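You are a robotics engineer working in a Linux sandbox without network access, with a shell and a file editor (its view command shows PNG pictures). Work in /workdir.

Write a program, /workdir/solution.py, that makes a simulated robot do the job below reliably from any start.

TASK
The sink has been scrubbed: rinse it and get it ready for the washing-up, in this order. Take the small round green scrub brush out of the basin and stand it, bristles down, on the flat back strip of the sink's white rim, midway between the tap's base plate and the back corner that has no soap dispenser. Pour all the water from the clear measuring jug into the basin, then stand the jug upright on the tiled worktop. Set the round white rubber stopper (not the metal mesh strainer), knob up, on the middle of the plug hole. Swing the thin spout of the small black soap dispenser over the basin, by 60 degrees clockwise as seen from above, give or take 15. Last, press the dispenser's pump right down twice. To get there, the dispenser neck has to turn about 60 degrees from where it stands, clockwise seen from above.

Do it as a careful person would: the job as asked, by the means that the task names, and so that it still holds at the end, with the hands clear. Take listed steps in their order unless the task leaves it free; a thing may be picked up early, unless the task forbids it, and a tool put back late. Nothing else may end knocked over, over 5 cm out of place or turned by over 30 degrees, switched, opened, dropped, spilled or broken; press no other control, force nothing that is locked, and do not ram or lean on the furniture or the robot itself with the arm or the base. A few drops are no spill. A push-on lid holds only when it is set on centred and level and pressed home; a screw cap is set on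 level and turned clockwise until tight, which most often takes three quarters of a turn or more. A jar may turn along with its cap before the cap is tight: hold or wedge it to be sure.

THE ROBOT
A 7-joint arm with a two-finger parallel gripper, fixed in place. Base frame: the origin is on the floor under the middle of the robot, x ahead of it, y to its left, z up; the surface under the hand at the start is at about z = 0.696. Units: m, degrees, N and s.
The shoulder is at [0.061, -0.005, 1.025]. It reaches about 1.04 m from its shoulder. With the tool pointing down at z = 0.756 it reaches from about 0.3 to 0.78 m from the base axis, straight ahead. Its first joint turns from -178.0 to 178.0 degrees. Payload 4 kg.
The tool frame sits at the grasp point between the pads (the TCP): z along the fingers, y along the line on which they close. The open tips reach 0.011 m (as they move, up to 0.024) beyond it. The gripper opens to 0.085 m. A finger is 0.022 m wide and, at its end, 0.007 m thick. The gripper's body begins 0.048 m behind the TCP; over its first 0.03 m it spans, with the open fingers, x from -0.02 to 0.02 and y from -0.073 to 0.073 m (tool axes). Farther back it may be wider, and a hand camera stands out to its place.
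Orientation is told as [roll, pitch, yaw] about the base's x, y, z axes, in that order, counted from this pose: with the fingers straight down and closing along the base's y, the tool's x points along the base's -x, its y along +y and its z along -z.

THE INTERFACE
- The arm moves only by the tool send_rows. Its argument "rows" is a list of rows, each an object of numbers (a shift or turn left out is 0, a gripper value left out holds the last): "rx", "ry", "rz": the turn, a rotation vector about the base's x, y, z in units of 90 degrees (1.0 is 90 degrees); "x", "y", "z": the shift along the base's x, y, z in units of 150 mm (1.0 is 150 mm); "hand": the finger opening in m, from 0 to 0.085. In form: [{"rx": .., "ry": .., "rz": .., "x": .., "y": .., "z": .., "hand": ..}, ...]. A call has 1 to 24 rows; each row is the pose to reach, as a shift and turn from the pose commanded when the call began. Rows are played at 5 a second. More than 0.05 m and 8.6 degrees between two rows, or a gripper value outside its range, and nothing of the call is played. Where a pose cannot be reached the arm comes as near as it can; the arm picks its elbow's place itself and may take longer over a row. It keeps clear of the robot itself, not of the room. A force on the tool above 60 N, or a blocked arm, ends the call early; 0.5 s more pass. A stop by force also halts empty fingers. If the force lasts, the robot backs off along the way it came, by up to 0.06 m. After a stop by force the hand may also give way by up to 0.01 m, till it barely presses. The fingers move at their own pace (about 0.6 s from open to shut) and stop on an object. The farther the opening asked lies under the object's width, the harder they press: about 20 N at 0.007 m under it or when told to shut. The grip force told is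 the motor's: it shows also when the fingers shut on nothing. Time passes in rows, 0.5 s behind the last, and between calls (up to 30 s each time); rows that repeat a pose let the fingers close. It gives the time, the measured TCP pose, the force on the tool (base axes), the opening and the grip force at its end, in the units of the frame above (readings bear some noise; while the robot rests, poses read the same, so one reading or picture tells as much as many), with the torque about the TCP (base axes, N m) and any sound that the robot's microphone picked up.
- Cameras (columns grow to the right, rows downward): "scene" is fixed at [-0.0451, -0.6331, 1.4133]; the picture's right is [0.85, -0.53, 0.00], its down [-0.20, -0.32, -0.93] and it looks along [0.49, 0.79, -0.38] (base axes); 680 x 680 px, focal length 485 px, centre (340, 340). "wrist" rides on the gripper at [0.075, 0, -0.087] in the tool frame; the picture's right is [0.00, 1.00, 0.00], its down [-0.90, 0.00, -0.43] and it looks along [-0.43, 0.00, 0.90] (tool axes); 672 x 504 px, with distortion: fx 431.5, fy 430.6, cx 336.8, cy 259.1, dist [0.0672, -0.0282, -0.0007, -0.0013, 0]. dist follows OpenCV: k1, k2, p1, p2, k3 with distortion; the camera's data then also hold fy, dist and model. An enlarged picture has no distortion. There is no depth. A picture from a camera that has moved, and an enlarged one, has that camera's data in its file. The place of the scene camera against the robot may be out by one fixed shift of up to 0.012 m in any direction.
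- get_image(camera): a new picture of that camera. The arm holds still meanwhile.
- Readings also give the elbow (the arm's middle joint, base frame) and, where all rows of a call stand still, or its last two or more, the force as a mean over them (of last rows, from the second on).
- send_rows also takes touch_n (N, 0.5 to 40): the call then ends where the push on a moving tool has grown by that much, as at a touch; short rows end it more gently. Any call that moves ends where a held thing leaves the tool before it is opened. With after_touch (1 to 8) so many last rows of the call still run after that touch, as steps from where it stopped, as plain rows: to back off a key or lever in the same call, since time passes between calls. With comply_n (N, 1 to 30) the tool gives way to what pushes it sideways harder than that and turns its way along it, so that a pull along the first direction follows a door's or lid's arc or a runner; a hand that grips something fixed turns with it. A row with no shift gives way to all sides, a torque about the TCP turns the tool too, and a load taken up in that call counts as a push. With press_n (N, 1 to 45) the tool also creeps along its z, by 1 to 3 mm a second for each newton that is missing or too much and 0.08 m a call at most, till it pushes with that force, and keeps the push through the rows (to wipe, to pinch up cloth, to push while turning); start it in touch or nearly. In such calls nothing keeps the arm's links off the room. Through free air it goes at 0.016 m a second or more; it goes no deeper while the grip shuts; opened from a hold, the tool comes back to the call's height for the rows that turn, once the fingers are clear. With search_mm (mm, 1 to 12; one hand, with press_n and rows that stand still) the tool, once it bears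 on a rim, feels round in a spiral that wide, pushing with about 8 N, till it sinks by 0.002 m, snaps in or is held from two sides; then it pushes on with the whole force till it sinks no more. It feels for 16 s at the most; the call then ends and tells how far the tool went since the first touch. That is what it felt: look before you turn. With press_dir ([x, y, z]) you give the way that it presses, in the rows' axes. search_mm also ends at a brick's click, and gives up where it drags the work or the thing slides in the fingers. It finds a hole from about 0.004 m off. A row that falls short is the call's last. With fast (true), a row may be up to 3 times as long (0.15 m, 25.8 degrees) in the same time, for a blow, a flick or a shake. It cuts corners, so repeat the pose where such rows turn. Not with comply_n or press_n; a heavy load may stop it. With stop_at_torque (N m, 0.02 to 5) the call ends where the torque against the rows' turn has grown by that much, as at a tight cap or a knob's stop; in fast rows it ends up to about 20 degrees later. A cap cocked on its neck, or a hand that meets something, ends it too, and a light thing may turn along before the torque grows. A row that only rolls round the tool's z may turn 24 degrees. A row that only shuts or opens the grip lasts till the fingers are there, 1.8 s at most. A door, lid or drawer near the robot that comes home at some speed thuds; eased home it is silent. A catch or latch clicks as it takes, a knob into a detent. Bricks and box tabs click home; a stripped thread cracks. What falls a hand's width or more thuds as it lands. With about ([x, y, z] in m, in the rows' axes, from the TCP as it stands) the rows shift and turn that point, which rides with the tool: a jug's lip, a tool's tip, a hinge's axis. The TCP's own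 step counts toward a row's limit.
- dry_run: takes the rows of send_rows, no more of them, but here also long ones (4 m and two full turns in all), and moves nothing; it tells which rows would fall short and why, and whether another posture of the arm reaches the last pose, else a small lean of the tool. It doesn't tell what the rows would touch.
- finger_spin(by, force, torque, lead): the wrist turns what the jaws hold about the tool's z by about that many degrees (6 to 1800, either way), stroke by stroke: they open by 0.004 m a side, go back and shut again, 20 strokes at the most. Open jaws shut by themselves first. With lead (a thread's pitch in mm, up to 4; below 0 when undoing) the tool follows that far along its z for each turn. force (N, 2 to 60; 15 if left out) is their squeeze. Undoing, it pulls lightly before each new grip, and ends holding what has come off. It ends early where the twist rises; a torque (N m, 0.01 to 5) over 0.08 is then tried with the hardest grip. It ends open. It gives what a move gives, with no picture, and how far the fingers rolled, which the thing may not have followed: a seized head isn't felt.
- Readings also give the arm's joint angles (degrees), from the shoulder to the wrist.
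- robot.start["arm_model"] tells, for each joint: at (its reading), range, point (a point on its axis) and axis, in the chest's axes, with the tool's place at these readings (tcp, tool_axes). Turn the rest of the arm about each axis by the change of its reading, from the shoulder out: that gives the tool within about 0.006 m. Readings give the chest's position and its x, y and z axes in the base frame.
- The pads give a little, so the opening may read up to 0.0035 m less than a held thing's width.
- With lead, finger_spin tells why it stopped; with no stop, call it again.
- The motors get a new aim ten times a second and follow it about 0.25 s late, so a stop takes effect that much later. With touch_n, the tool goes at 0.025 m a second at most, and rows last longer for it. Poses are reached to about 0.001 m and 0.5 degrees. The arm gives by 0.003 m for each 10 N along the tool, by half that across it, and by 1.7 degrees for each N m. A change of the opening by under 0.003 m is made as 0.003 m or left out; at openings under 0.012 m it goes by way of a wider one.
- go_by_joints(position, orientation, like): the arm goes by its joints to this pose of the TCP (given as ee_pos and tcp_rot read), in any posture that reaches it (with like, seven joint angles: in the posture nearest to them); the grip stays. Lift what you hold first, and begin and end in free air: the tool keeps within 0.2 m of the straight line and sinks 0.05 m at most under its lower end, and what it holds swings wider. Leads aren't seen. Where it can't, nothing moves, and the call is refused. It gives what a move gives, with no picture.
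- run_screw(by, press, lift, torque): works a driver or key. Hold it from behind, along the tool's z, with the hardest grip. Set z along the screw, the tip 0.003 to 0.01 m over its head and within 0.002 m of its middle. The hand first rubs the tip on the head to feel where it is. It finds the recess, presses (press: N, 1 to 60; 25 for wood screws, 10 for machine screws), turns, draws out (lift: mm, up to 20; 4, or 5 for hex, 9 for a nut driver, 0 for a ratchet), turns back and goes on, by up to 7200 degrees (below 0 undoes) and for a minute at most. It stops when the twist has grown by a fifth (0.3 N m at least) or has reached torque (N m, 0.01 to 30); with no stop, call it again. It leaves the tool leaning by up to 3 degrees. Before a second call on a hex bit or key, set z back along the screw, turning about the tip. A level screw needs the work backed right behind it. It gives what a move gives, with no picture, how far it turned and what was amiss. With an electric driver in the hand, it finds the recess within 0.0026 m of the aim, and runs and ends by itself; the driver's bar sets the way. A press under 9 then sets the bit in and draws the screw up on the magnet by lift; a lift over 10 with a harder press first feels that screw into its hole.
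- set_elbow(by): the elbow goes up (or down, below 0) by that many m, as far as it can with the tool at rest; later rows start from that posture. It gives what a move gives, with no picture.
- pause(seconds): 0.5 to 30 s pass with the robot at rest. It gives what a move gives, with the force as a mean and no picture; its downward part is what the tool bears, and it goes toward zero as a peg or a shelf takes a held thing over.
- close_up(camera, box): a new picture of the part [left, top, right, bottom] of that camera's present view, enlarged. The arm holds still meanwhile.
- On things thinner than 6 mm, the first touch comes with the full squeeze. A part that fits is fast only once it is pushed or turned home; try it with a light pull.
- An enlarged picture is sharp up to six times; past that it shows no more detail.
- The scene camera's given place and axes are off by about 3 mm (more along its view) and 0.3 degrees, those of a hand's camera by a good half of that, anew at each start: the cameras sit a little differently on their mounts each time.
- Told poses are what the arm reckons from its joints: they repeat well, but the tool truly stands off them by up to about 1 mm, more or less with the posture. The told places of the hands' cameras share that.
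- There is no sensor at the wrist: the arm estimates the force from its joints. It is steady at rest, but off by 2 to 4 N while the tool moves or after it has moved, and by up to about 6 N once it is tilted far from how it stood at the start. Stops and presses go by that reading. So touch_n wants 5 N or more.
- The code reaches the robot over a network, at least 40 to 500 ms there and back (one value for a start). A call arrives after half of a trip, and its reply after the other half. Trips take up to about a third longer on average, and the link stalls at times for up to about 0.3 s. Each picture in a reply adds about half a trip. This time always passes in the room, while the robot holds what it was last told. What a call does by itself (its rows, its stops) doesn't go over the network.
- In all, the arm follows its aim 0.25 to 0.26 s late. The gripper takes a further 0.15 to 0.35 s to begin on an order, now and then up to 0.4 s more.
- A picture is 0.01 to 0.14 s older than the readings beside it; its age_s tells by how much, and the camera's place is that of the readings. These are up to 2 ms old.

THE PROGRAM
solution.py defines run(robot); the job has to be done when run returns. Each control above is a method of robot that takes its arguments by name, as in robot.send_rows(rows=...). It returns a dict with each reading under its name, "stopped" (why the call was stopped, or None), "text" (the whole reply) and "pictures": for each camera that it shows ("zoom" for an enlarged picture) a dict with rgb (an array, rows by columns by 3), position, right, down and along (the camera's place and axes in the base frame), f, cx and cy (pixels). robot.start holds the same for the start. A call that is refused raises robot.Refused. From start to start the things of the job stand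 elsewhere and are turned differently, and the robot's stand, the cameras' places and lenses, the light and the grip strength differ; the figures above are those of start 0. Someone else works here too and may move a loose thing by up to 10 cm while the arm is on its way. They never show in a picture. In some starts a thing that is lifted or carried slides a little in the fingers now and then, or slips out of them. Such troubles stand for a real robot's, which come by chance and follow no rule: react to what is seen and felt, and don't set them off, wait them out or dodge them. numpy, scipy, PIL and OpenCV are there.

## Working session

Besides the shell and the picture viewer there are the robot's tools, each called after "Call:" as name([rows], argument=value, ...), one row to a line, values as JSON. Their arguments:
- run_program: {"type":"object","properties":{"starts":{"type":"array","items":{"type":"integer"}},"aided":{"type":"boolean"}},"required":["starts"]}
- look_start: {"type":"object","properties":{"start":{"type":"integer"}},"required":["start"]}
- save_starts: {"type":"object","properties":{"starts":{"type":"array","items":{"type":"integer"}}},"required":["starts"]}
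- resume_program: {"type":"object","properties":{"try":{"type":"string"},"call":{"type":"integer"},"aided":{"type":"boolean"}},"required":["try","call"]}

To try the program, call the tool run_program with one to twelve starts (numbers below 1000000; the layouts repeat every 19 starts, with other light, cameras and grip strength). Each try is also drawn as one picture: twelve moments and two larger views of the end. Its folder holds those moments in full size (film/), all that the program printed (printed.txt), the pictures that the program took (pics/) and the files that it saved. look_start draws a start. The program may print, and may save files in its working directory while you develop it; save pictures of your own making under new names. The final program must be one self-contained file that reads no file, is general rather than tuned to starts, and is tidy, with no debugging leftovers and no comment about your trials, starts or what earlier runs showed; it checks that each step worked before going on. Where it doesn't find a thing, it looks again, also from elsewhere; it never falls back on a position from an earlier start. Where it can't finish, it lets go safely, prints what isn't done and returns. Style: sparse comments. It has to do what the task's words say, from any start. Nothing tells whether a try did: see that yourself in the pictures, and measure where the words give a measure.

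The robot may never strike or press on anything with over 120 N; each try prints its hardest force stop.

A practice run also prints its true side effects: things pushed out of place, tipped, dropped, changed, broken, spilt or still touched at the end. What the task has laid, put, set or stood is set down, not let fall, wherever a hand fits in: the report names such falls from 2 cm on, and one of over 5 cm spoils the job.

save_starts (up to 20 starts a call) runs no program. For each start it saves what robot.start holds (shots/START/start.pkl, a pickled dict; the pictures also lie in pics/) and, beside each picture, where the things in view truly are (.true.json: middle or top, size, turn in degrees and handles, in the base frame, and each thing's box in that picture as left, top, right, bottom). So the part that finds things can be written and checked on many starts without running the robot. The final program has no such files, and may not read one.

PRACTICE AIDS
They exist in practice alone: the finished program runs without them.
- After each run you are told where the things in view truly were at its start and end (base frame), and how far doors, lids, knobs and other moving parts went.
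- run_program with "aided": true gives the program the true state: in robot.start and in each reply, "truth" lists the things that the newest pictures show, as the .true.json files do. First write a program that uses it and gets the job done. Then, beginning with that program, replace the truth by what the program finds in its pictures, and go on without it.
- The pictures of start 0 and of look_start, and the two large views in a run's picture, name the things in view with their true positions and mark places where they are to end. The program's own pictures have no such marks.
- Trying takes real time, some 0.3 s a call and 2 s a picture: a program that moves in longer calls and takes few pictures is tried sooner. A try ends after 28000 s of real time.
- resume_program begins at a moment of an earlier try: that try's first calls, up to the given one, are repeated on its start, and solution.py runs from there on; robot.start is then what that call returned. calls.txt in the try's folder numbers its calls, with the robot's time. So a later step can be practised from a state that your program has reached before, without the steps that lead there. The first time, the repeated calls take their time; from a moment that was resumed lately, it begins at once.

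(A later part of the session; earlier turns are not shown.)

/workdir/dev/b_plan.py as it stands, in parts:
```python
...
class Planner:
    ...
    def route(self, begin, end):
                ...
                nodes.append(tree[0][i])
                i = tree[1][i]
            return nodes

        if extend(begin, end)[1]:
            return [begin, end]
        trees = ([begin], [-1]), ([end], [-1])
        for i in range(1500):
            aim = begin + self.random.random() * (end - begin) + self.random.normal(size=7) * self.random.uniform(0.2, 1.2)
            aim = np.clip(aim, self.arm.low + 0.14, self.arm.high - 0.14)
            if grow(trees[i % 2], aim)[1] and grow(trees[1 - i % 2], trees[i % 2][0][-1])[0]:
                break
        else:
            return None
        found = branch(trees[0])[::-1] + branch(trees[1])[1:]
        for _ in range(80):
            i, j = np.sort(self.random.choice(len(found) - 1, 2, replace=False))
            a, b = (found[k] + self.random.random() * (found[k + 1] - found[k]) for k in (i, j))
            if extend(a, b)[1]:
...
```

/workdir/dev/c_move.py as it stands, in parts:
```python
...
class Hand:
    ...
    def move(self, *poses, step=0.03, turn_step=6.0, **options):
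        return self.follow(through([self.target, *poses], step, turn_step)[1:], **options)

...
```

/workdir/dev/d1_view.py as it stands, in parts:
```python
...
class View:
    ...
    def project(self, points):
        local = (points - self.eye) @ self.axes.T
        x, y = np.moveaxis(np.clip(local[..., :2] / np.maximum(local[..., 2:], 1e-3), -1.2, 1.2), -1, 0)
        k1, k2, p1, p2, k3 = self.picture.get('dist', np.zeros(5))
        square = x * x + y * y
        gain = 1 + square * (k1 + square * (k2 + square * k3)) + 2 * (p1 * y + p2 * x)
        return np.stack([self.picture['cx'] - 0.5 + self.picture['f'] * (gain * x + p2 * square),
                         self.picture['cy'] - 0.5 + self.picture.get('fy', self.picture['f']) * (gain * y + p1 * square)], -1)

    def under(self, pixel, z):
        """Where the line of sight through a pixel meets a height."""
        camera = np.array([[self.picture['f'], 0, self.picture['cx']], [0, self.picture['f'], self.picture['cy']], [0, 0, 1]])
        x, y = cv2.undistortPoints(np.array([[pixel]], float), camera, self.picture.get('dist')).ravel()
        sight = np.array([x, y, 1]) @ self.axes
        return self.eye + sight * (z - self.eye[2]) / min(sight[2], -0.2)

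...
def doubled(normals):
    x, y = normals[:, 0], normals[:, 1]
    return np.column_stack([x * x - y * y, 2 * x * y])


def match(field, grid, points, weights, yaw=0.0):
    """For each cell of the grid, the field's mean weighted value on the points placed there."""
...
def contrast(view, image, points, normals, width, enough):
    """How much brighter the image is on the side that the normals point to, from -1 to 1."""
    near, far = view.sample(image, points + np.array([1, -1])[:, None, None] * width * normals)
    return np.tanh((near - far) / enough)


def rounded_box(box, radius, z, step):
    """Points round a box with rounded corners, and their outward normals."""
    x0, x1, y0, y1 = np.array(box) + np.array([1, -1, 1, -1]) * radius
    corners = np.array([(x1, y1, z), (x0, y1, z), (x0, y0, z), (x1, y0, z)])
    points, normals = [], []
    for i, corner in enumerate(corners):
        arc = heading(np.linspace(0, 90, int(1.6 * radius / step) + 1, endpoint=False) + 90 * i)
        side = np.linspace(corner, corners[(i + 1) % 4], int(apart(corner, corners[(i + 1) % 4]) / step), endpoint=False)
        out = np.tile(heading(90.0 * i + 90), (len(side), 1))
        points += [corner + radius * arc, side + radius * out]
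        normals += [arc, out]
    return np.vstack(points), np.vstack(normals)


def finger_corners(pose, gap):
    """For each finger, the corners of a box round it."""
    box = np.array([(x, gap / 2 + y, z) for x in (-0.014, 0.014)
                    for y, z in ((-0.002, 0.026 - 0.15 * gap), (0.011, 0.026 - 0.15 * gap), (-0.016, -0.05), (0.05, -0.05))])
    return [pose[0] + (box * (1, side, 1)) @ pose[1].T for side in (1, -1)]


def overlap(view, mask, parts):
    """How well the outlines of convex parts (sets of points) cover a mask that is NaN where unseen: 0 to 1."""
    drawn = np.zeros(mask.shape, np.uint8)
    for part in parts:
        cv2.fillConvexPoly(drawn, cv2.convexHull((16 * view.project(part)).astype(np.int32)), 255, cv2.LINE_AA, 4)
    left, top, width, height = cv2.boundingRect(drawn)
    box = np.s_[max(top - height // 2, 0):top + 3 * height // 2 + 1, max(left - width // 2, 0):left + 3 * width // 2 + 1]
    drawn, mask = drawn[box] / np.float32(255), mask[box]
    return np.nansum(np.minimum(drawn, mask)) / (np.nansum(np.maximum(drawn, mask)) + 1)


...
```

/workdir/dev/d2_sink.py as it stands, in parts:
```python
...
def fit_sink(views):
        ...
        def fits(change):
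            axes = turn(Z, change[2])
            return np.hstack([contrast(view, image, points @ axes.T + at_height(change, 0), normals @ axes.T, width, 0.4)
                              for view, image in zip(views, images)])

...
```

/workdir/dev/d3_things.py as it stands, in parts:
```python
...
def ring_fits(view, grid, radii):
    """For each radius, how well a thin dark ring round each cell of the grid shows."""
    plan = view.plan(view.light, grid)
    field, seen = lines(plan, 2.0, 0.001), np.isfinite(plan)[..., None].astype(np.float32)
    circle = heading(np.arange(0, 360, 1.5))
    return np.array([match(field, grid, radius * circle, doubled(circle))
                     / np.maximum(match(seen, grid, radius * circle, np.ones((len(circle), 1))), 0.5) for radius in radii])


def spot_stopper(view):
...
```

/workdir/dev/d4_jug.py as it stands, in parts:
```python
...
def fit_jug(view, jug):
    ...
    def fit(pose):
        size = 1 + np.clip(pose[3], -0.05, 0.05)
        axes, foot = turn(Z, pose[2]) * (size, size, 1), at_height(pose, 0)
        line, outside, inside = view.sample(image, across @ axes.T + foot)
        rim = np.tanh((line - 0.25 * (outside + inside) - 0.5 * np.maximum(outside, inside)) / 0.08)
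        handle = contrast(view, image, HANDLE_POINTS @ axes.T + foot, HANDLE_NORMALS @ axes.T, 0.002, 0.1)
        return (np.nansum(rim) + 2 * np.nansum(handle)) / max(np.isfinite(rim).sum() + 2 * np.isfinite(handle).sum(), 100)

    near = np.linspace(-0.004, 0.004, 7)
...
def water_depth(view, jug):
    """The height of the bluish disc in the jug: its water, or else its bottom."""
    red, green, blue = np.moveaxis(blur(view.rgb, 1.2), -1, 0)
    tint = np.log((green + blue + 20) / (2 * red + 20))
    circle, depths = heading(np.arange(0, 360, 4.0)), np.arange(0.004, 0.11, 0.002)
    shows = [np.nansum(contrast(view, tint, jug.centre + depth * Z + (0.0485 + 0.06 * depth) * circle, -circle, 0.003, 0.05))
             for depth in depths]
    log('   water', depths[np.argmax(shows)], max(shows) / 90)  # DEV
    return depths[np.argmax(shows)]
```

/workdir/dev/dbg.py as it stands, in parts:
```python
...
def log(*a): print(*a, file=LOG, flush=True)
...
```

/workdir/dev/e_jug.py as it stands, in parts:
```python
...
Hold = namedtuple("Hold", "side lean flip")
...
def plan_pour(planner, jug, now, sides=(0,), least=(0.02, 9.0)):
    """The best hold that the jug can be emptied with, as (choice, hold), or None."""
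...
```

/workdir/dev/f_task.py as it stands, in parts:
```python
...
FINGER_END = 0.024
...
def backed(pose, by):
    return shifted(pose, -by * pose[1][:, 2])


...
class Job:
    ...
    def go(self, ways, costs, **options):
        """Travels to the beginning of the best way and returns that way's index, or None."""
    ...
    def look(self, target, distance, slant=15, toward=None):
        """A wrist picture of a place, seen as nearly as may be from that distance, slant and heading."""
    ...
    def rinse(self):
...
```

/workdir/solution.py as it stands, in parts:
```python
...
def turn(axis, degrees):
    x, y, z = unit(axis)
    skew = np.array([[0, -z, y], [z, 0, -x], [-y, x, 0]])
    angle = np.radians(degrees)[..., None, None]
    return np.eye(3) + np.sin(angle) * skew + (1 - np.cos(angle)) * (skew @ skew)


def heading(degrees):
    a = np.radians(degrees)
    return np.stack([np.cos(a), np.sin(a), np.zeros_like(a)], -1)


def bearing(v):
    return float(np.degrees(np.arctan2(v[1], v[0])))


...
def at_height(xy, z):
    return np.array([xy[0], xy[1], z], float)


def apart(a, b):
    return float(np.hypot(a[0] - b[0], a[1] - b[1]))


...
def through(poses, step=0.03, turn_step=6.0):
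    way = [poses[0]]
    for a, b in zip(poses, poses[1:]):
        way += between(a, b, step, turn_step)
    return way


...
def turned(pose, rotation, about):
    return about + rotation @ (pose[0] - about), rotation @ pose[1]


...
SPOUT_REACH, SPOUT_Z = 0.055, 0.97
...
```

```bash
cd /workdir && sed -n 900,1440p solution.py
```

```text
    options = []
    for toward in (-135, -120, -105, -90, -75, 90, 105, 120, 165):
        for y in (0.2, 0.13) if toward < 0 or toward > 150 else (-0.15, -0.08):
            for x in (-0.11, -0.07, -0.02):
                if x + 0.05 * heading(toward)[0] < -0.125:
                    continue
                for swing in wrap(toward - jug.yaw - 180) + np.array([-360, 0, 360]):
                    for cost, low in ((0.0, 0.98), (0.2, 1.04), (0.8, 1.1)) if abs(swing) < 250 else ():
                        options.append((cost + abs(swing) / 400 + 0.4 * (y < 0) + 0.2 * (x < -0.1),
                                        Pour(np.array([x, y]), swing, low)))
    return options


def fitting_pours(planner, jug, grip):
    """Costs, pours and ways for which the jug and the hand keep clear of the room."""
    spheres = np.vstack([jug_spheres(jug, grip), Arm.HAND])
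    costs, pours, ways = [], [], []
    for cost, pour in pour_options(jug):
        carry, tip = pouring(jug, grip, pour)
        way = carry + tip[1:]
        position, axes = map(np.array, zip(*way))
        centres = position[:, None] + spheres[:, :3] @ axes.transpose(0, 2, 1)
        near = planner.room.distance(centres, ('jug',)) - spheres[:, 3]
        if near[:len(carry)].min() > 0.003 and near[len(carry):].min() > 0.02:
            costs.append(cost)
            pours.append(pour)
            ways.append(way)
    return costs, pours, ways


def plan_pour(planner, jug, now, sides=(0,), least=(0.02, 9.0)):
    """The best hold that the jug can be emptied with, as (choice, hold), or None."""
    plans = []
    for hold in (Hold(side, 0, flip) for side in sides for flip in (False, True)):
        grip = jug_grip(jug, hold)
        approach = jug_approach(planner, grip)
        if planner.choose([approach], now, ignore=('jug',)):
            costs, _, ways = fitting_pours(planner, jug, grip)
            plans.append((planner.choose([approach + way for way in ways], now, costs, ignore=('jug',),
                                         least=least, backward=True), hold))
    return min((plan for plan in plans if plan[0]), key=lambda plan: plan[0].cost, default=None)


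def plan_shift(planner, jug, now):
    """A hold and a way that bring the jug nearer, handle toward the robot: (choice, hold, swing) or None."""
    options, costs, ways = [], [], []
    for side in (0, 45, 70, 95, 120, 145, -45, -70, -95, -120, -145):
        for lean in (0, 20, -20, 36, -36) if side else (0,):
            for flip in (False, True):
                hold = Hold(side, lean, flip)
                grip = jug_grip(jug, hold)
                approach = jug_approach(planner, grip)
                if not planner.choose([approach], now, ignore=('jug',)):
                    continue
                for cost, yaw in ((0.0, 255), (0.2, 225), (0.3, 285), (2.5, 180), (2.5, 330), (4.0, 120)):
                    swing = wrap(yaw - jug.yaw)
                    if abs(swing) > 25 or apart(jug.centre, HANDY_PLACE) > 0.025:
                        carry = jug_carry(jug, grip, HANDY_PLACE, swing)
                        options.append((hold, swing))
                        costs.append(cost + abs(swing) / 300 + abs(lean) / 50 + 0.3 * bool(side))
                        ways.append(approach + carry + [shifted(carry[-1], -JUG_LIFT * Z)])
    choice = planner.choose(ways, now, costs, ignore=('jug',), least=(0.012, 7.0))
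    return choice and (choice, *options[choice.index])


def well_on_worktop(jug):
    return -0.325 < jug.centre[0] < -0.18 and 0.495 < jug.centre[1] < 0.8


# ---------------------------------------------------------------- ways with brush, stopper and dispenser

Round = namedtuple("Round", "name spot grip_height opening squeeze width leans tolerance haunts")

BASIN_SPOTS = ((0.07, -0.1, FLOOR_Z), (0.0, 0.14, FLOOR_Z), (-0.06, -0.1, FLOOR_Z))
WORKTOP_SPOTS = ((0.05, 0.43, TOP_Z), (-0.15, 0.42, TOP_Z), (0.18, 0.3, TOP_Z))
BRUSH = Round('brush', spot_brush, 0.027, 0.085, 0.04, (0.05, 0.07), (25, 15, 35, 45), 0.012,
              BASIN_SPOTS + WORKTOP_SPOTS[::-1])
STOPPER = Round('stopper', spot_stopper, 0.032, 0.06, 0.01, (0.017, 0.03), (5, 14, 24, 36), 0.006,
                WORKTOP_SPOTS + BASIN_SPOTS)
FINGER_END = 0.024


def passage(a, b, x):
    """Places to pass between a and b where one of them lies down in the basin."""
    if (a[2] < RIM_Z) == (b[2] < RIM_Z):
        return []
    shaft = x, np.clip((a if a[2] > b[2] else b)[1], -0.15, 0.19)
    return [at_height(shaft, a[2]), at_height(shaft, b[2])]


def backed(pose, by):
    return shifted(pose, -by * pose[1][:, 2])


def transfer_way(thing, place, goal, option):
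    """Tool poses: stand-off, grip, the carry, set-down, stand-off."""
    lean, first, last, flip, x = option
    grip, down = place + thing.grip_height * Z, goal + thing.grip_height * Z
    up = grip + (0.05 if place[2] == TOP_Z else 0.035) * Z
    carry = np.array([up, *passage(up, down + 0.035 * Z, x), down + 0.035 * Z])
    run = np.r_[0, np.cumsum(np.linalg.norm(np.diff(carry[:, :2], axis=0), axis=1) + 1e-6)]
    axes = [hand_axes(first + (last - first) * share, lean, flip) for share in run / run[-1]]
    grip, down = (grip, axes[0]), (down, axes[-1])
    return [backed(grip, 0.085), grip, *zip(carry, axes), down, backed(down, 0.085)]


def transfer_options(planner, thing, place, goal, wide):
    """Options for transfer_way, and their costs."""
    ahead = [bearing(end - planner.shoulder) for end in (place, goal)]
    asides = (range(-80, 81, 20), range(-75, 76, 25)) if wide else ((0, -25, 25, -55, 55), (0, -22, 22))
    options = [(lean, ahead[0] + first, ahead[1] + last, flip, x)
               for lean, first, last, flip, x in product(thing.leans, *asides, (False, True), (0.08, -0.03))]
    return options, [abs(lean - thing.leans[0]) / 35 + 0.3 * flip for lean, _, _, flip, _ in options]


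def spout_way(pump, angle, goal, toward, lean, flip):
    """Poses of the shut fingers: down beside the spout, round with it to the goal, and away."""
    axes, askew = hand_axes(toward, lean, flip), np.radians(toward - goal)
    touching = 0.0062 + 0.008 * abs(np.cos(askew)) + 0.011 * abs(np.sin(askew)) / np.cos(np.radians(lean))

    def beside(spout, off):
        place = at_height(pump, SPOUT_Z) + SPOUT_REACH * heading(spout) + np.sign(angle - goal) * off * heading(spout + 90)
        return backed((place, axes), FINGER_END - 0.012)

    arc = [beside(angle, 0.03), *(beside(spout, touching) for spout in np.linspace(angle, goal, 9)),
           beside(goal, touching + 0.01)]
    return [shifted(arc[0], 0.055 * Z), *arc, shifted(arc[-1], 0.055 * Z)]


def pump_touch(pump, toward, lean, flip):
    """The pose in which the shut fingers just touch the pump's top."""
    axes = hand_axes(toward, lean, flip)
    edge = FINGER_END * axes[:, 2] - min(lean / 15, 1) * 0.009 * hand_axes(toward, lean)[:, 0]
    return at_height(pump, PUMP_TOP) - edge, axes


# ---------------------------------------------------------------- the job

class Job:
    def __init__(self, robot):
        self.robot, self.planner = robot, Planner(robot.start)
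        self.hand = Hand(robot, self.planner)
        self.things = self.planner.room.things
        position, axes = self.hand.pose
        self.camera = (robot.start['pictures']['wrist']['position'] - position) @ axes
        self.trail, self.first_gap = [], 0.0
        self.hole = self.over_hole = self.pump = self.spout_goal = None

    # -- going and looking

    def go(self, ways, costs, **options):
        """Travels to the beginning of the best way and returns that way's index, or None."""
        for _ in range(4):
            choice = self.planner.choose(ways, self.hand.posture, costs, **options)
            if choice is None:
                break
            if self.hand.travel(choice.posture):
                return choice.index
        return None

    def snap(self):
        reply = self.robot.get_image(camera='wrist')
        return View(reply['pictures']['wrist'], self.planner.sink, finger_corners(self.hand.pose, self.hand.gap))

    def look(self, target, distance, slant=15, toward=None):
        """A wrist picture of a place, seen as nearly as may be from that distance, slant and heading."""
        target = np.asarray(target, float)
        if toward is None:
            toward = bearing(target - self.planner.shoulder)
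        ways, costs = [], []
        for far, more, aside in product((0.0, -0.05, 0.05, -0.1), (0, 12, 24), (0, -25, 25)):
            axes = hand_axes(toward + aside, slant + more)
            eye = target - (distance + far) * axes[:, 2]
            sight = np.linspace(eye, target - 0.12 * axes[:, 2], 12)
            hidden = max(0.0, 1 - self.planner.room.distance(sight, self.things).min() / 0.05)
            for roll in (0, -45, 45, -135, 135, 180):
                rolled = axes @ turn(Z, roll) @ turn(Y, 18)
                ways.append([(eye - rolled @ self.camera, rolled)])
                costs.append(abs(far) * 10 + more / 20 + abs(aside) / 60 + 4 * hidden)
        self.go(ways, costs, extra=Arm.TIPS, least=(0.025, 8.0))
        return self.snap()

    # -- holding

    def take_hold(self, grip, squeeze, width):
        """Goes on to the grip pose, shuts the fingers on something of about that width and takes its weight."""
        hand = self.hand
        if hand.move(grip, touch_n=8) and np.linalg.norm(hand.pose[0] - grip[0]) > 0.004:
            raise Slipped
        hand.grip(squeeze)
        if not width[0] < hand.gap < width[1]:
            raise Slipped
        self.trail, self.first_gap = [grip], hand.gap
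        self.move_held([shifted(grip, 0.009 * Z)], step=0.003)
        self.first_gap = hand.gap

    @property
    def slide(self):
        """How far a tapering thing has slid down, going by how far the fingers have shut since."""
        lost = self.first_gap - self.hand.gap
        return min(14 * lost, 0.035) if lost > 0.0009 else 0.0

    def move_held(self, poses, **options):
        stopped = self.hand.move(*poses, **options)
        if self.hand.gap < 0.4 * self.first_gap or 'left the tool' in (stopped or ''):
            self.trail = []
            raise Slipped
        return stopped

    def carry(self, poses, **options):
        """Moves what is held; if the arm is stopped on the way, it is put back."""
        if self.move_held([shifted(pose, self.slide * Z) for pose in poses], **options):
            self.trail += poses[:np.argmin([np.linalg.norm(pose[0] - self.hand.pose[0]) for pose in poses])]
            self.put_back()
            raise Slipped
        self.trail += poses

    def set_down(self, pose):
        """Lowers what is held until it bears; a touch above the expected height has to show twice."""
        for _ in range(8):
            before = self.hand.pose[0][2]
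            if not self.move_held([shifted(pose, -0.015 * Z)], step=0.0025, touch_n=6):
                break
            height = self.hand.pose[0][2]
            if height < pose[0][2] + 0.004 or before - height < 0.0025:
                break
        self.trail = []

    def put_back(self):
        """Takes what is held back along the way it came and sets it down."""
        self.move_held([shifted(pose, self.slide * Z) for pose in self.trail[:0:-1]], step=0.03, turn_step=6.5)
        self.set_down(self.trail[0])

    def let_go(self):
        """Ends with an empty hand, clear of things."""
        with suppress(Slipped, self.robot.Refused):
            if self.trail:
                self.put_back()
        with suppress(self.robot.Refused):
            self.hand.grip(0.085)
            self.hand.move(backed(self.hand.target, 0.08), touch_n=10)

    # -- the sink

    def place_sink(self):
        """Finds the sink roughly, from the first pictures or from others taken nearer the robot."""
        hand, pictures = self.hand, list(self.robot.start['pictures'].values())
        position, axes = hand.pose
        for swing in (0, 20, -20, None):
            self.planner.sink, fit = spot_sink([View(picture, Frame()) for picture in pictures])
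            if fit > 0.6:
                return
            self.planner.sink = Frame()
            if swing is not None:
                hand.move(turned((position * (0.85, 0.85, 1) + 0.04 * Z, axes), turn(Z, swing), self.planner.shoulder), touch_n=10)
                pictures[:1] = [self.robot.get_image(camera='scene')['pictures']['scene']]
                pictures.append(self.snap().picture)
        raise Unfinished('the sink was not found')

    def survey(self):
        self.place_sink()
        self.things.update(jug=((-0.27, 0.6), 0.22, JUG_RIM_Z), pump=(PUMP - (0.03, 0.0), 0.07, PUMP_TOP + 0.01))
        for slant in (20, 32, 10):
            change, fit = fit_sink([self.look((0.08, -0.13, 0.88), 0.45, slant, -15),
                                    self.look((0.08, 0.2, 0.88), 0.45, slant, 20)])
            if fit > 0.45:
                self.planner.sink = self.planner.sink.moved(*change)
                self.hole = spot_plug_hole(self.look(FLOOR_Z * Z, 0.33, slant - 8))
                self.over_hole = self.hand.posture
                if self.hole is not None:
                    return
        raise Unfinished("the sink's rim and plug hole were not made out")

    # -- brush and stopper

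    def search(self, thing, likely):
        for distance, slant in ((0.36, 14), (0.42, 26)):
            for haunt in (*likely, *thing.haunts):
                place = thing.spot(self.look(haunt, distance, slant))
                if place is not None:
                    return place
        raise Unfinished(f'the {thing.name} was not found right side up')

    def bring(self, thing, goal, place=None):
        """Moves a thing until it is seen at its goal, and returns where it is seen."""
        self.things.pop(thing.name, None)
        likely = ()
        for attempt in range(10):
            if place is None:
                place = self.search(thing, likely)
            if np.linalg.norm(place - goal) < thing.tolerance:
                self.things[thing.name] = (goal, 0.033, goal[2] + 0.055)
                return place
            likely = (place, goal)
            place = self.transfer(thing, place, goal, wary=attempt < 4)
        raise Unfinished(f'the {thing.name} did not get to its place')

    def transfer(self, thing, place, goal, wary):
        """One attempt to move a thing to its goal; returns where it is seen afterwards, or None.

        If wary, the thing is gripped only when it is seen again from near.
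        """
        hand = self.hand
        for wide, least in ((False, (0.01, 4.0)), (True, (0.0, 4.0))):
            options, costs = transfer_options(self.planner, thing, place, goal, wide)
            ways = [through(transfer_way(thing, place, goal, option), 0.04, 8) for option in options]
            index = self.go(ways, costs, least=least)
            if index is not None:
                break
        else:
            raise Unfinished(f'the {thing.name} cannot be reached')
        hand.grip(thing.opening)
        for back in (0.085, 0.04):
            standoff, grip = transfer_way(thing, place, goal, options[index])[:2]
            hand.move(backed(grip, back), touch_n=8)
            seen = thing.spot(self.snap())
            if wary if seen is None else np.linalg.norm(seen - place) > 0.015:
                hand.move(standoff, opening=0.085)
                return seen
            place = place if seen is None else seen
        _, grip, lifted, *way, down, away = transfer_way(thing, place, goal, options[index])
        try:
            hand.move(backed(grip, 0.04), touch_n=8)
            self.take_hold(grip, thing.squeeze, thing.width)
            self.carry([lifted], step=0.012)
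            self.carry(way, step=0.025)
            self.set_down(down)
        except Slipped:
            away = backed(hand.target, 0.085)
        hand.grip(thing.opening)
        hand.move(away, touch_n=12)
        hand.grip(0.085)
        return thing.spot(self.snap())

    def stand_brush(self):
        self.bring(BRUSH, LEDGE)

    def stopper_miss(self):
        """How far the stopper lies off the plug hole; both are seen from one pose, so camera errors cancel."""
        self.hand.travel(self.over_hole)
        place = spot_stopper(self.snap())
        return None if place is None else place - self.hole

    def set_stopper(self):
        goal, place = self.hole, None
        for _ in range(4):
            place = self.bring(STOPPER, goal, place)
            miss = self.stopper_miss()
            if miss is None or np.linalg.norm(miss) > 0.03:
                goal, place = self.hole, None
            elif np.linalg.norm(miss) > STOPPER.tolerance:
                goal = place - miss
            else:
                return
        raise Unfinished('the stopper is not centred on the plug hole')

    # -- jug

    def find_jug(self, first=()):
        """The standing jug, seen from near, and the depth of its water."""
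        for haunt in (*first, (-0.27, 0.6), (-0.24, 0.44), (-0.25, 0.75), (-0.1, 0.6)):
            jug = spot_jug(self.look(at_height(haunt, 1.0), 0.42, 12))
            for aside in (-30, 30) if jug else ():
                view = self.look(at_height(jug.centre, 1.02), 0.3, 15, bearing(jug.centre - self.planner.shoulder) + aside)
                seen = spot_jug(view)
                if seen and apart(seen.centre, jug.centre) < 0.006 and abs(wrap(seen.yaw - jug.yaw)) < 4:
                    self.things['jug'] = (seen.centre, 0.105, JUG_RIM_Z)
                    return seen, water_depth(view, seen)
                jug = seen or jug
        raise Unfinished('the jug was not found upright')

    def handle_jug(self, jug, posture, hold, action, wary):
        """Grips the jug, runs the action and lets go; returns the action's result.

        If wary, the jug is gripped only when it is seen again from near.
        """
        hand, opening = self.hand, 0.05 if hold.side else 0.085
        *approach, grip = jug_approach(self.planner, jug_grip(jug, hold))
        if not hand.travel(posture):
            return None
        for poses in (approach[:1], approach[1:]):
            if hand.move(*poses, touch_n=8) or wary and not still_there(self.snap(), jug):
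                hand.move(approach[0])
                return None
        hand.grip(opening)
        try:
            self.take_hold(grip, 0.0, (0.002, 0.02) if hold.side else (0.044, 0.056))
            result = action(jug, grip)
        except Slipped:
            result = None
        hand.grip(opening)
        hand.move(*jug_approach(self.planner, hand.target)[-2::-1])
        hand.grip(0.085)
        return result

    def shift(self, swing, jug, grip):
        way = jug_carry(jug, grip, HANDY_PLACE, swing)
        low = [shifted(pose, (0.03 - JUG_LIFT) * Z) for pose in way]
        self.carry(low[:1], step=0.008)
        self.carry(low[1:], step=0.02, turn_step=5)
        self.set_down(shifted(way[-1], -JUG_LIFT * Z))
        self.things['jug'] = (HANDY_PLACE, 0.105, JUG_RIM_Z)

    def pour(self, wary, jug, grip):
        """Empties the jug and puts it back; if wary, it gives up a grip in which the jug slides on the way."""
        costs, pours, ways = fitting_pours(self.planner, jug, grip)
        choice = self.planner.choose([[grip] + way for way in ways], self.hand.posture, costs,
                                     ignore=('jug',), from_here=True)
        if choice is None:
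            self.put_back()
            return False
        way, tip = pouring(jug, grip, pours[choice.index])
        for poses, step in ((way[:1], 0.01), (way[1:], 0.026)):
            self.carry(poses, step=step)
            if wary and self.slide:
                self.put_back()
                return False
        self.carry(tip[1:4], turn_step=3.6)
        self.carry(tip[4:9], turn_step=1.51)
        self.carry(tip[9:], turn_step=2.2)
        self.hand.rest(3)
        self.put_back()
        return True

    def rinse(self):
        hand, planner = self.hand, self.planner
        poured, known = False, ()
        for attempt in range(12):
            jug, depth = self.find_jug(known)
            empty, home = poured and depth < 0.015, well_on_worktop(jug)
            if empty and home:
                return
            known, wary = (jug.centre,), attempt < 6
            plan = plan_pour(planner, jug, hand.posture) if home else None
            if plan:
                poured = self.handle_jug(jug, plan[0].posture, plan[1], partial(self.pour, wary), wary) or poured
                continue
            plan = plan_shift(planner, jug, hand.posture)
            if plan is None:
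                raise Unfinished('the jug cannot be reached')
            self.handle_jug(jug, plan[0].posture, plan[1], partial(self.shift, plan[2]), wary)
            known = ()
        raise Unfinished('the jug could not be emptied and stood on the worktop')

    # -- soap dispenser

    def find_spout(self):
        target = at_height(PUMP - (0.025, 0.0), 0.965)
        for distance, toward in ((0.24, -10), (0.28, -35), (0.32, 10)):
            seen = spot_pump([self.look(target, distance, 8, toward - 5), self.look(target, distance, 30, toward + 5)])
            if seen:
                self.pump, angle = seen
                return angle
        raise Unfinished('the soap dispenser was not found')

    def swing_spout(self):
        angle = self.find_spout()
        if self.spout_goal is None:
            self.spout_goal = angle - 60
        for _ in range(5):
            if abs(angle - self.spout_goal) < 8:
                return
            self.push_spout(angle)
            angle = self.find_spout()
        raise Unfinished('the spout does not stand at its angle')

    def push_spout(self, angle):
        hand = self.hand
        options = list(product((-30, -15, 0, 15), (15, 25, 35, 45), (False, True)))
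        ways = [spout_way(self.pump, angle, self.spout_goal, *option) for option in options]
        index = self.go([through(way) for way in ways], [lean / 40 + abs(toward + 20) / 60 for toward, lean, _ in options],
                        ignore=('pump',))
        if index is None:
            raise Unfinished('the spout cannot be reached')
        above, beside, *arc, off, away = ways[index]
        hand.grip(0.0)
        if hand.move(beside, touch_n=8) or hand.move(*arc, step=0.004, touch_n=12):
            hand.move(shifted(hand.target, 0.055 * Z))
        else:
            hand.move(off, away)
        hand.grip(0.085)

    def press_once(self, touch):
        """Presses the pump; true if it sank by its stroke and more push took it no farther."""
        hand, depths, forces = self.hand, [], []
        hand.move(shifted(touch, 0.008 * Z))
        for depth in (0.028, 0.036):
            hand.move(shifted(touch, -depth * Z), step=0.005)
            depths.append(touch[0][2] - hand.pose[0][2])
            forces.append(hand.force[2])
            if depths[-1] > 0.021:
                break
        hand.move(shifted(touch, 0.008 * Z), step=0.006)
        hand.rest(1)
        return 0.009 < depths[-1] < 0.021 and depths[-1] - depths[0] < 0.002 and forces[-1] > forces[0] + 3

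    def press_pump(self):
        options, presses = list(product((-40, -25, -10, 5), (0, 10, 20, 30, 40), (False, True))), 0
        for _ in range(3):
            touches = [pump_touch(self.pump, *option) for option in options]
            index = self.go([through([shifted(touch, 0.05 * Z), shifted(touch, -0.025 * Z)]) for touch in touches],
                            [lean / 30 for _, lean, _ in options], ignore=('pump',))
            if index is None:
                break
            self.hand.grip(0.0)
            while presses < 2 and self.press_once(touches[index]):
                presses += 1
            self.hand.move(shifted(touches[index], 0.05 * Z))
            self.hand.grip(0.085)
            if presses == 2:
                return
            self.find_spout()
        raise Unfinished(f'the pump went right down {presses} times only')

    # -- the end

    def check_over(self):
        """Makes sure that all is still as it was left, and draws the hand away."""
        self.swing_spout()
        if apart(self.search(BRUSH, [LEDGE]), LEDGE) > 0.025:
            self.stand_brush()
        miss = self.stopper_miss()
        if miss is None or np.linalg.norm(miss) > 0.01:
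            self.set_stopper()
        self.look((0.0, 0.05, 0.8), 0.55, 25)


def run(robot):
    job = Job(robot)
    steps = [(job.survey, 'finding the sink'), (job.stand_brush, 'standing the brush on the rim'),
             (job.rinse, 'emptying the jug'), (job.set_stopper, 'setting the stopper'),
             (job.swing_spout, 'swinging the spout'), (job.press_pump, 'pressing the pump twice'),
             (job.check_over, 'the last check')]
    for i, (step, _) in enumerate(steps):
        try:
            step()
        except (Unfinished, robot.Refused) as reason:
            job.let_go()
            print(f'Stopped: {reason}. Not done: {", ".join(name for _, name in steps[i:])}.')
            return
    print('All steps are done.')
```

```bash
cd /workdir && grep -n "refusal" dev/*.py | head; grep -n "sides" dev/*.py | head; grep -n "DEV$" dev/c_move.py; cat > dev/unused.py <<'EOF'
import ast, sys, collections
src=open('/workdir/solution.py').read()
t=ast.parse(src)
loads=collections.Counter()
for n in ast.walk(t):
    if isinstance(n,ast.Name) and isinstance(n.ctx,ast.Load): loads[n.id]+=1
    if isinstance(n,ast.Attribute) and isinstance(n.ctx,ast.Load): loads[n.attr]+=1
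for n in ast.walk(t):
    if isinstance(n,(ast.FunctionDef,ast.ClassDef)) and not loads[n.name] and not n.name.startswith('__'): print('def',n.name)
    if isinstance(n,ast.Name) and isinstance(n.ctx,ast.Store) and not loads[n.id] and n.id!='_': print('name',n.id,n.lineno)
    if isinstance(n,ast.Attribute) and isinstance(n.ctx,ast.Store) and not loads[n.attr]: print('attr',n.attr,n.lineno)
    if isinstance(n,(ast.Import,ast.ImportFrom)):
        for a in n.names:
            if not loads[a.asname or a.name]: print('import',a.name)
    if isinstance(n,ast.ExceptHandler) and n.name and not loads[n.name]: print('exc',n.name)
for f in ast.walk(t):
    if isinstance(f,ast.FunctionDef):
        l={n.id for n in ast.walk(f) if isinstance(n,ast.Name) and isinstance(n.ctx,ast.Load)}
        s={n.id for n in ast.walk(f) if isinstance(n,ast.Name) and isinstance(n.ctx,ast.Store)}|{a.arg for a in f.args.args}
        u=s-l-{'_','self'}
        if u: print(f.name,u)
print('longest line',max(map(len,src.splitlines())), sum(len(l)>120 for l in src.splitlines()))
EOF
python3 dev/unused.py; awk 'length>120{print FILENAME": "FNR": "length}' dev/[a-f]*.py
```

```text
dev/c_move.py:92:        except self.robot.Refused as refusal:
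dev/c_move.py:93:            log('refused', refusal, np.degrees(q).round())  # DEV
dev/e_jug.py:84:def plan_pour(planner, jug, now, sides=(0,), least=(0.02, 9.0)):
dev/e_jug.py:87:    for hold in (Hold(side, 0, flip) for side in sides for flip in (False, True)):
dev/f_task.py:43:    asides = (range(-80, 81, 20), range(-75, 76, 25)) if wide else ((0, -25, 25, -55, 55), (0, -22, 22))
dev/f_task.py:45:               for lean, first, last, flip, x in product(thing.leans, *asides, (False, True), (0.08, -0.03))]
42:        trace(self, reply)  # DEV
93:            log('refused', refusal, np.degrees(q).round())  # DEV
97:        log('   hop off', np.degrees(self.posture - q).round())  # DEV
exc refusal
name parents 381
name parents 377
route {'parents'}
push_spout {'above'}
grow {'parents'}
longest line 131 14
dev/b_plan.py: 271: 123
dev/d1_view.py: 25: 126
dev/d1_view.py: 29: 126
dev/d1_view.py: 112: 121
dev/d1_view.py: 122: 125
dev/d1_view.py: 132: 121
dev/d2_sink.py: 36: 121
dev/d3_things.py: 45: 123
dev/d4_jug.py: 37: 122
dev/d4_jug.py: 71: 125
dev/d_aided.py: 12: 209
dev/d_aided.py: 15: 229
dev/d_aided.py: 28: 123
dev/d_aided.py: 31: 142
dev/data.py: 28: 150
dev/data.py: 29: 148
dev/dbg.py: 11: 168
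dev/dbg.py: 12: 234
dev/dbg.py: 21: 138
dev/dbg.py: 22: 189
dev/dbg.py: 25: 207
dev/e1.py: 4: 182
dev/e1.py: 5: 138
dev/e2.py: 4: 135
dev/e3.py: 7: 154
dev/e4.py: 10: 221
dev/e4.py: 11: 192
dev/e4.py: 32: 156
dev/f_task.py: 55: 123
dev/f_task.py: 88: 186
dev/f_task.py: 192: 131
dev/f_task.py: 305: 123
dev/f_task.py: 421: 123
```

```bash
cd /workdir && cp -r dev dev_backup_016 2>/dev/null; du -sh dev_backup_016; python3 - <<'EOF'
import re
def sub(path, old, new):
    s=open(path).read()
    assert s.count(old)==1,(path,old,s.count(old))
    open(path,'w').write(s.replace(old,new))
sub('dev/c_move.py',"except self.robot.Refused as refusal:\n            log('refused', refusal, np","except self.robot.Refused:\n            log('refused', np")
sub('dev/e_jug.py',"def plan_pour(planner, jug, now, sides=(0,), least=(0.02, 9.0)):","def plan_pour(planner, jug, now):")
sub('dev/e_jug.py',"for hold in (Hold(side, 0, flip) for side in sides for flip in (False, True)):","for hold in (Hold(0, 0, False), Hold(0, 0, True)):")
sub('dev/e_jug.py',"least=least, backward=True), hold))","least=(0.02, 9.0), backward=True), hold))")
sub('dev/f_task.py',"above, beside, *arc, off, away = ways[index]","_, beside, *arc, off, away = ways[index]")
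sub('dev/f_task.py',"    def rinse(self):\n","    def rinse(self):\n        \"\"\"Works on the jug until it is seen empty on the worktop, first shifting it if it stands awkwardly.\"\"\"\n")
sub('dev/b_plan.py',"""            aim = begin + self.random.random() * (end - begin) + self.random.normal(size=7) * self.random.uniform(0.2, 1.2)
""","""            aim = begin + self.random.random() * (end - begin)
            aim = aim + self.random.normal(size=7) * self.random.uniform(0.2, 1.2)
""")
sub('dev/d1_view.py',"""        return np.stack([self.picture['cx'] - 0.5 + self.picture['f'] * (gain * x + p2 * square),
                         self.picture['cy'] - 0.5 + self.picture.get('fy', self.picture['f']) * (gain * y + p1 * square)], -1)
""","""        fx, fy = self.picture['f'], self.picture.get('fy', self.picture['f'])
        return np.stack([self.picture['cx'] - 0.5 + fx * (gain * x + p2 * square),
                         self.picture['cy'] - 0.5 + fy * (gain * y + p1 * square)], -1)
""")
sub('dev/d1_view.py',"""        camera = np.array([[self.picture['f'], 0, self.picture['cx']], [0, self.picture['f'], self.picture['cy']], [0, 0, 1]])
""","""        f, cx, cy = (self.picture[key] for key in ('f', 'cx', 'cy'))
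        camera = np.array([[f, 0, cx], [0, f, cy], [0, 0, 1]])
""")
sub('dev/d1_view.py',"""        side = np.linspace(corner, corners[(i + 1) % 4], int(apart(corner, corners[(i + 1) % 4]) / step), endpoint=False)
""","""        following = corners[(i + 1) % 4]
        side = np.linspace(corner, following, int(apart(corner, following) / step), endpoint=False)
""")
sub('dev/d1_view.py',"""    box = np.array([(x, gap / 2 + y, z) for x in (-0.014, 0.014)
                    for y, z in ((-0.002, 0.026 - 0.15 * gap), (0.011, 0.026 - 0.15 * gap), (-0.016, -0.05), (0.05, -0.05))])
""","""    end = 0.026 - 0.15 * gap
    box = np.array([(x, gap / 2 + y, z) for x in (-0.014, 0.014)
                    for y, z in ((-0.002, end), (0.011, end), (-0.016, -0.05), (0.05, -0.05))])
""")
sub('dev/d1_view.py',"""    box = np.s_[max(top - height // 2, 0):top + 3 * height // 2 + 1, max(left - width // 2, 0):left + 3 * width // 2 + 1]
""","""    box = np.s_[max(top - height // 2, 0):top + 3 * height // 2 + 1,
                max(left - width // 2, 0):left + 3 * width // 2 + 1]
""")
sub('dev/d2_sink.py',"""            return np.hstack([contrast(view, image, points @ axes.T + at_height(change, 0), normals @ axes.T, width, 0.4)
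""","""            placed = points @ axes.T + at_height(change, 0)
            return np.hstack([contrast(view, image, placed, normals @ axes.T, width, 0.4)
""")
sub('dev/d3_things.py',"""    return np.array([match(field, grid, radius * circle, doubled(circle))
                     / np.maximum(match(seen, grid, radius * circle, np.ones((len(circle), 1))), 0.5) for radius in radii])
""","""    return np.array([match(field, grid, radius * circle, doubled(circle))
                     / np.maximum(match(seen, grid, radius * circle, np.ones((len(circle), 1))), 0.5)
                     for radius in radii])
""")
sub('dev/d4_jug.py',"""        return (np.nansum(rim) + 2 * np.nansum(handle)) / max(np.isfinite(rim).sum() + 2 * np.isfinite(handle).sum(), 100)
""","""        seen = np.isfinite(rim).sum() + 2 * np.isfinite(handle).sum()
        return (np.nansum(rim) + 2 * np.nansum(handle)) / max(seen, 100)
""")
sub('dev/d4_jug.py',"""    shows = [np.nansum(contrast(view, tint, jug.centre + depth * Z + (0.0485 + 0.06 * depth) * circle, -circle, 0.003, 0.05))
             for depth in depths]
""","""    edges = [jug.centre + depth * Z + (0.0485 + 0.06 * depth) * circle for depth in depths]
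    shows = [np.nansum(contrast(view, tint, edge, -circle, 0.003, 0.05)) for edge in edges]
""")
sub('dev/f_task.py',"""        place = at_height(pump, SPOUT_Z) + SPOUT_REACH * heading(spout) + np.sign(angle - goal) * off * heading(spout + 90)
        return backed((place, axes), FINGER_END - 0.012)
""","""        place = at_height(pump, SPOUT_Z) + SPOUT_REACH * heading(spout)
        return backed((place + np.sign(angle - goal) * off * heading(spout + 90), axes), FINGER_END - 0.012)
""")
sub('dev/f_task.py',"""                hand.move(turned((position * (0.85, 0.85, 1) + 0.04 * Z, axes), turn(Z, swing), self.planner.shoulder), touch_n=10)
""","""                drawn_in = position * (0.85, 0.85, 1) + 0.04 * Z, axes
                hand.move(turned(drawn_in, turn(Z, swing), self.planner.shoulder), touch_n=10)
""")
sub('dev/f_task.py',"""                view = self.look(at_height(jug.centre, 1.02), 0.3, 15, bearing(jug.centre - self.planner.shoulder) + aside)
""","""                toward = bearing(jug.centre - self.planner.shoulder) + aside
                view = self.look(at_height(jug.centre, 1.02), 0.3, 15, toward)
""")
sub('dev/f_task.py',"""        index = self.go([through(way) for way in ways], [lean / 40 + abs(toward + 20) / 60 for toward, lean, _ in options],
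                        ignore=('pump',))
""","""        costs = [lean / 40 + abs(toward + 20) / 60 for toward, lean, _ in options]
        index = self.go([through(way) for way in ways], costs, ignore=('pump',))
""")
EOF
./build.sh final && python3 dev/unused.py && grep -n -i -E "log\(|truth|open\(|pickle|debug|start [0-9]|trial|DEV" solution.py; echo ---; grep -n "print(" solution.py
```

```text
300K	dev_backup_016
1452 solution.py
name parents 381
name parents 377
route {'parents'}
grow {'parents'}
longest line 120 0
523:        self.white = np.log(self.rgb.min(2) + 8)
524:        self.light = np.log(self.rgb.mean(2) + 8)
825:    tint = np.log((green + blue + 20) / (2 * red + 20))
---
1450:            print(f'Stopped: {reason}. Not done: {", ".join(name for _, name in steps[i:])}.')
1452:    print('All steps are done.')
```

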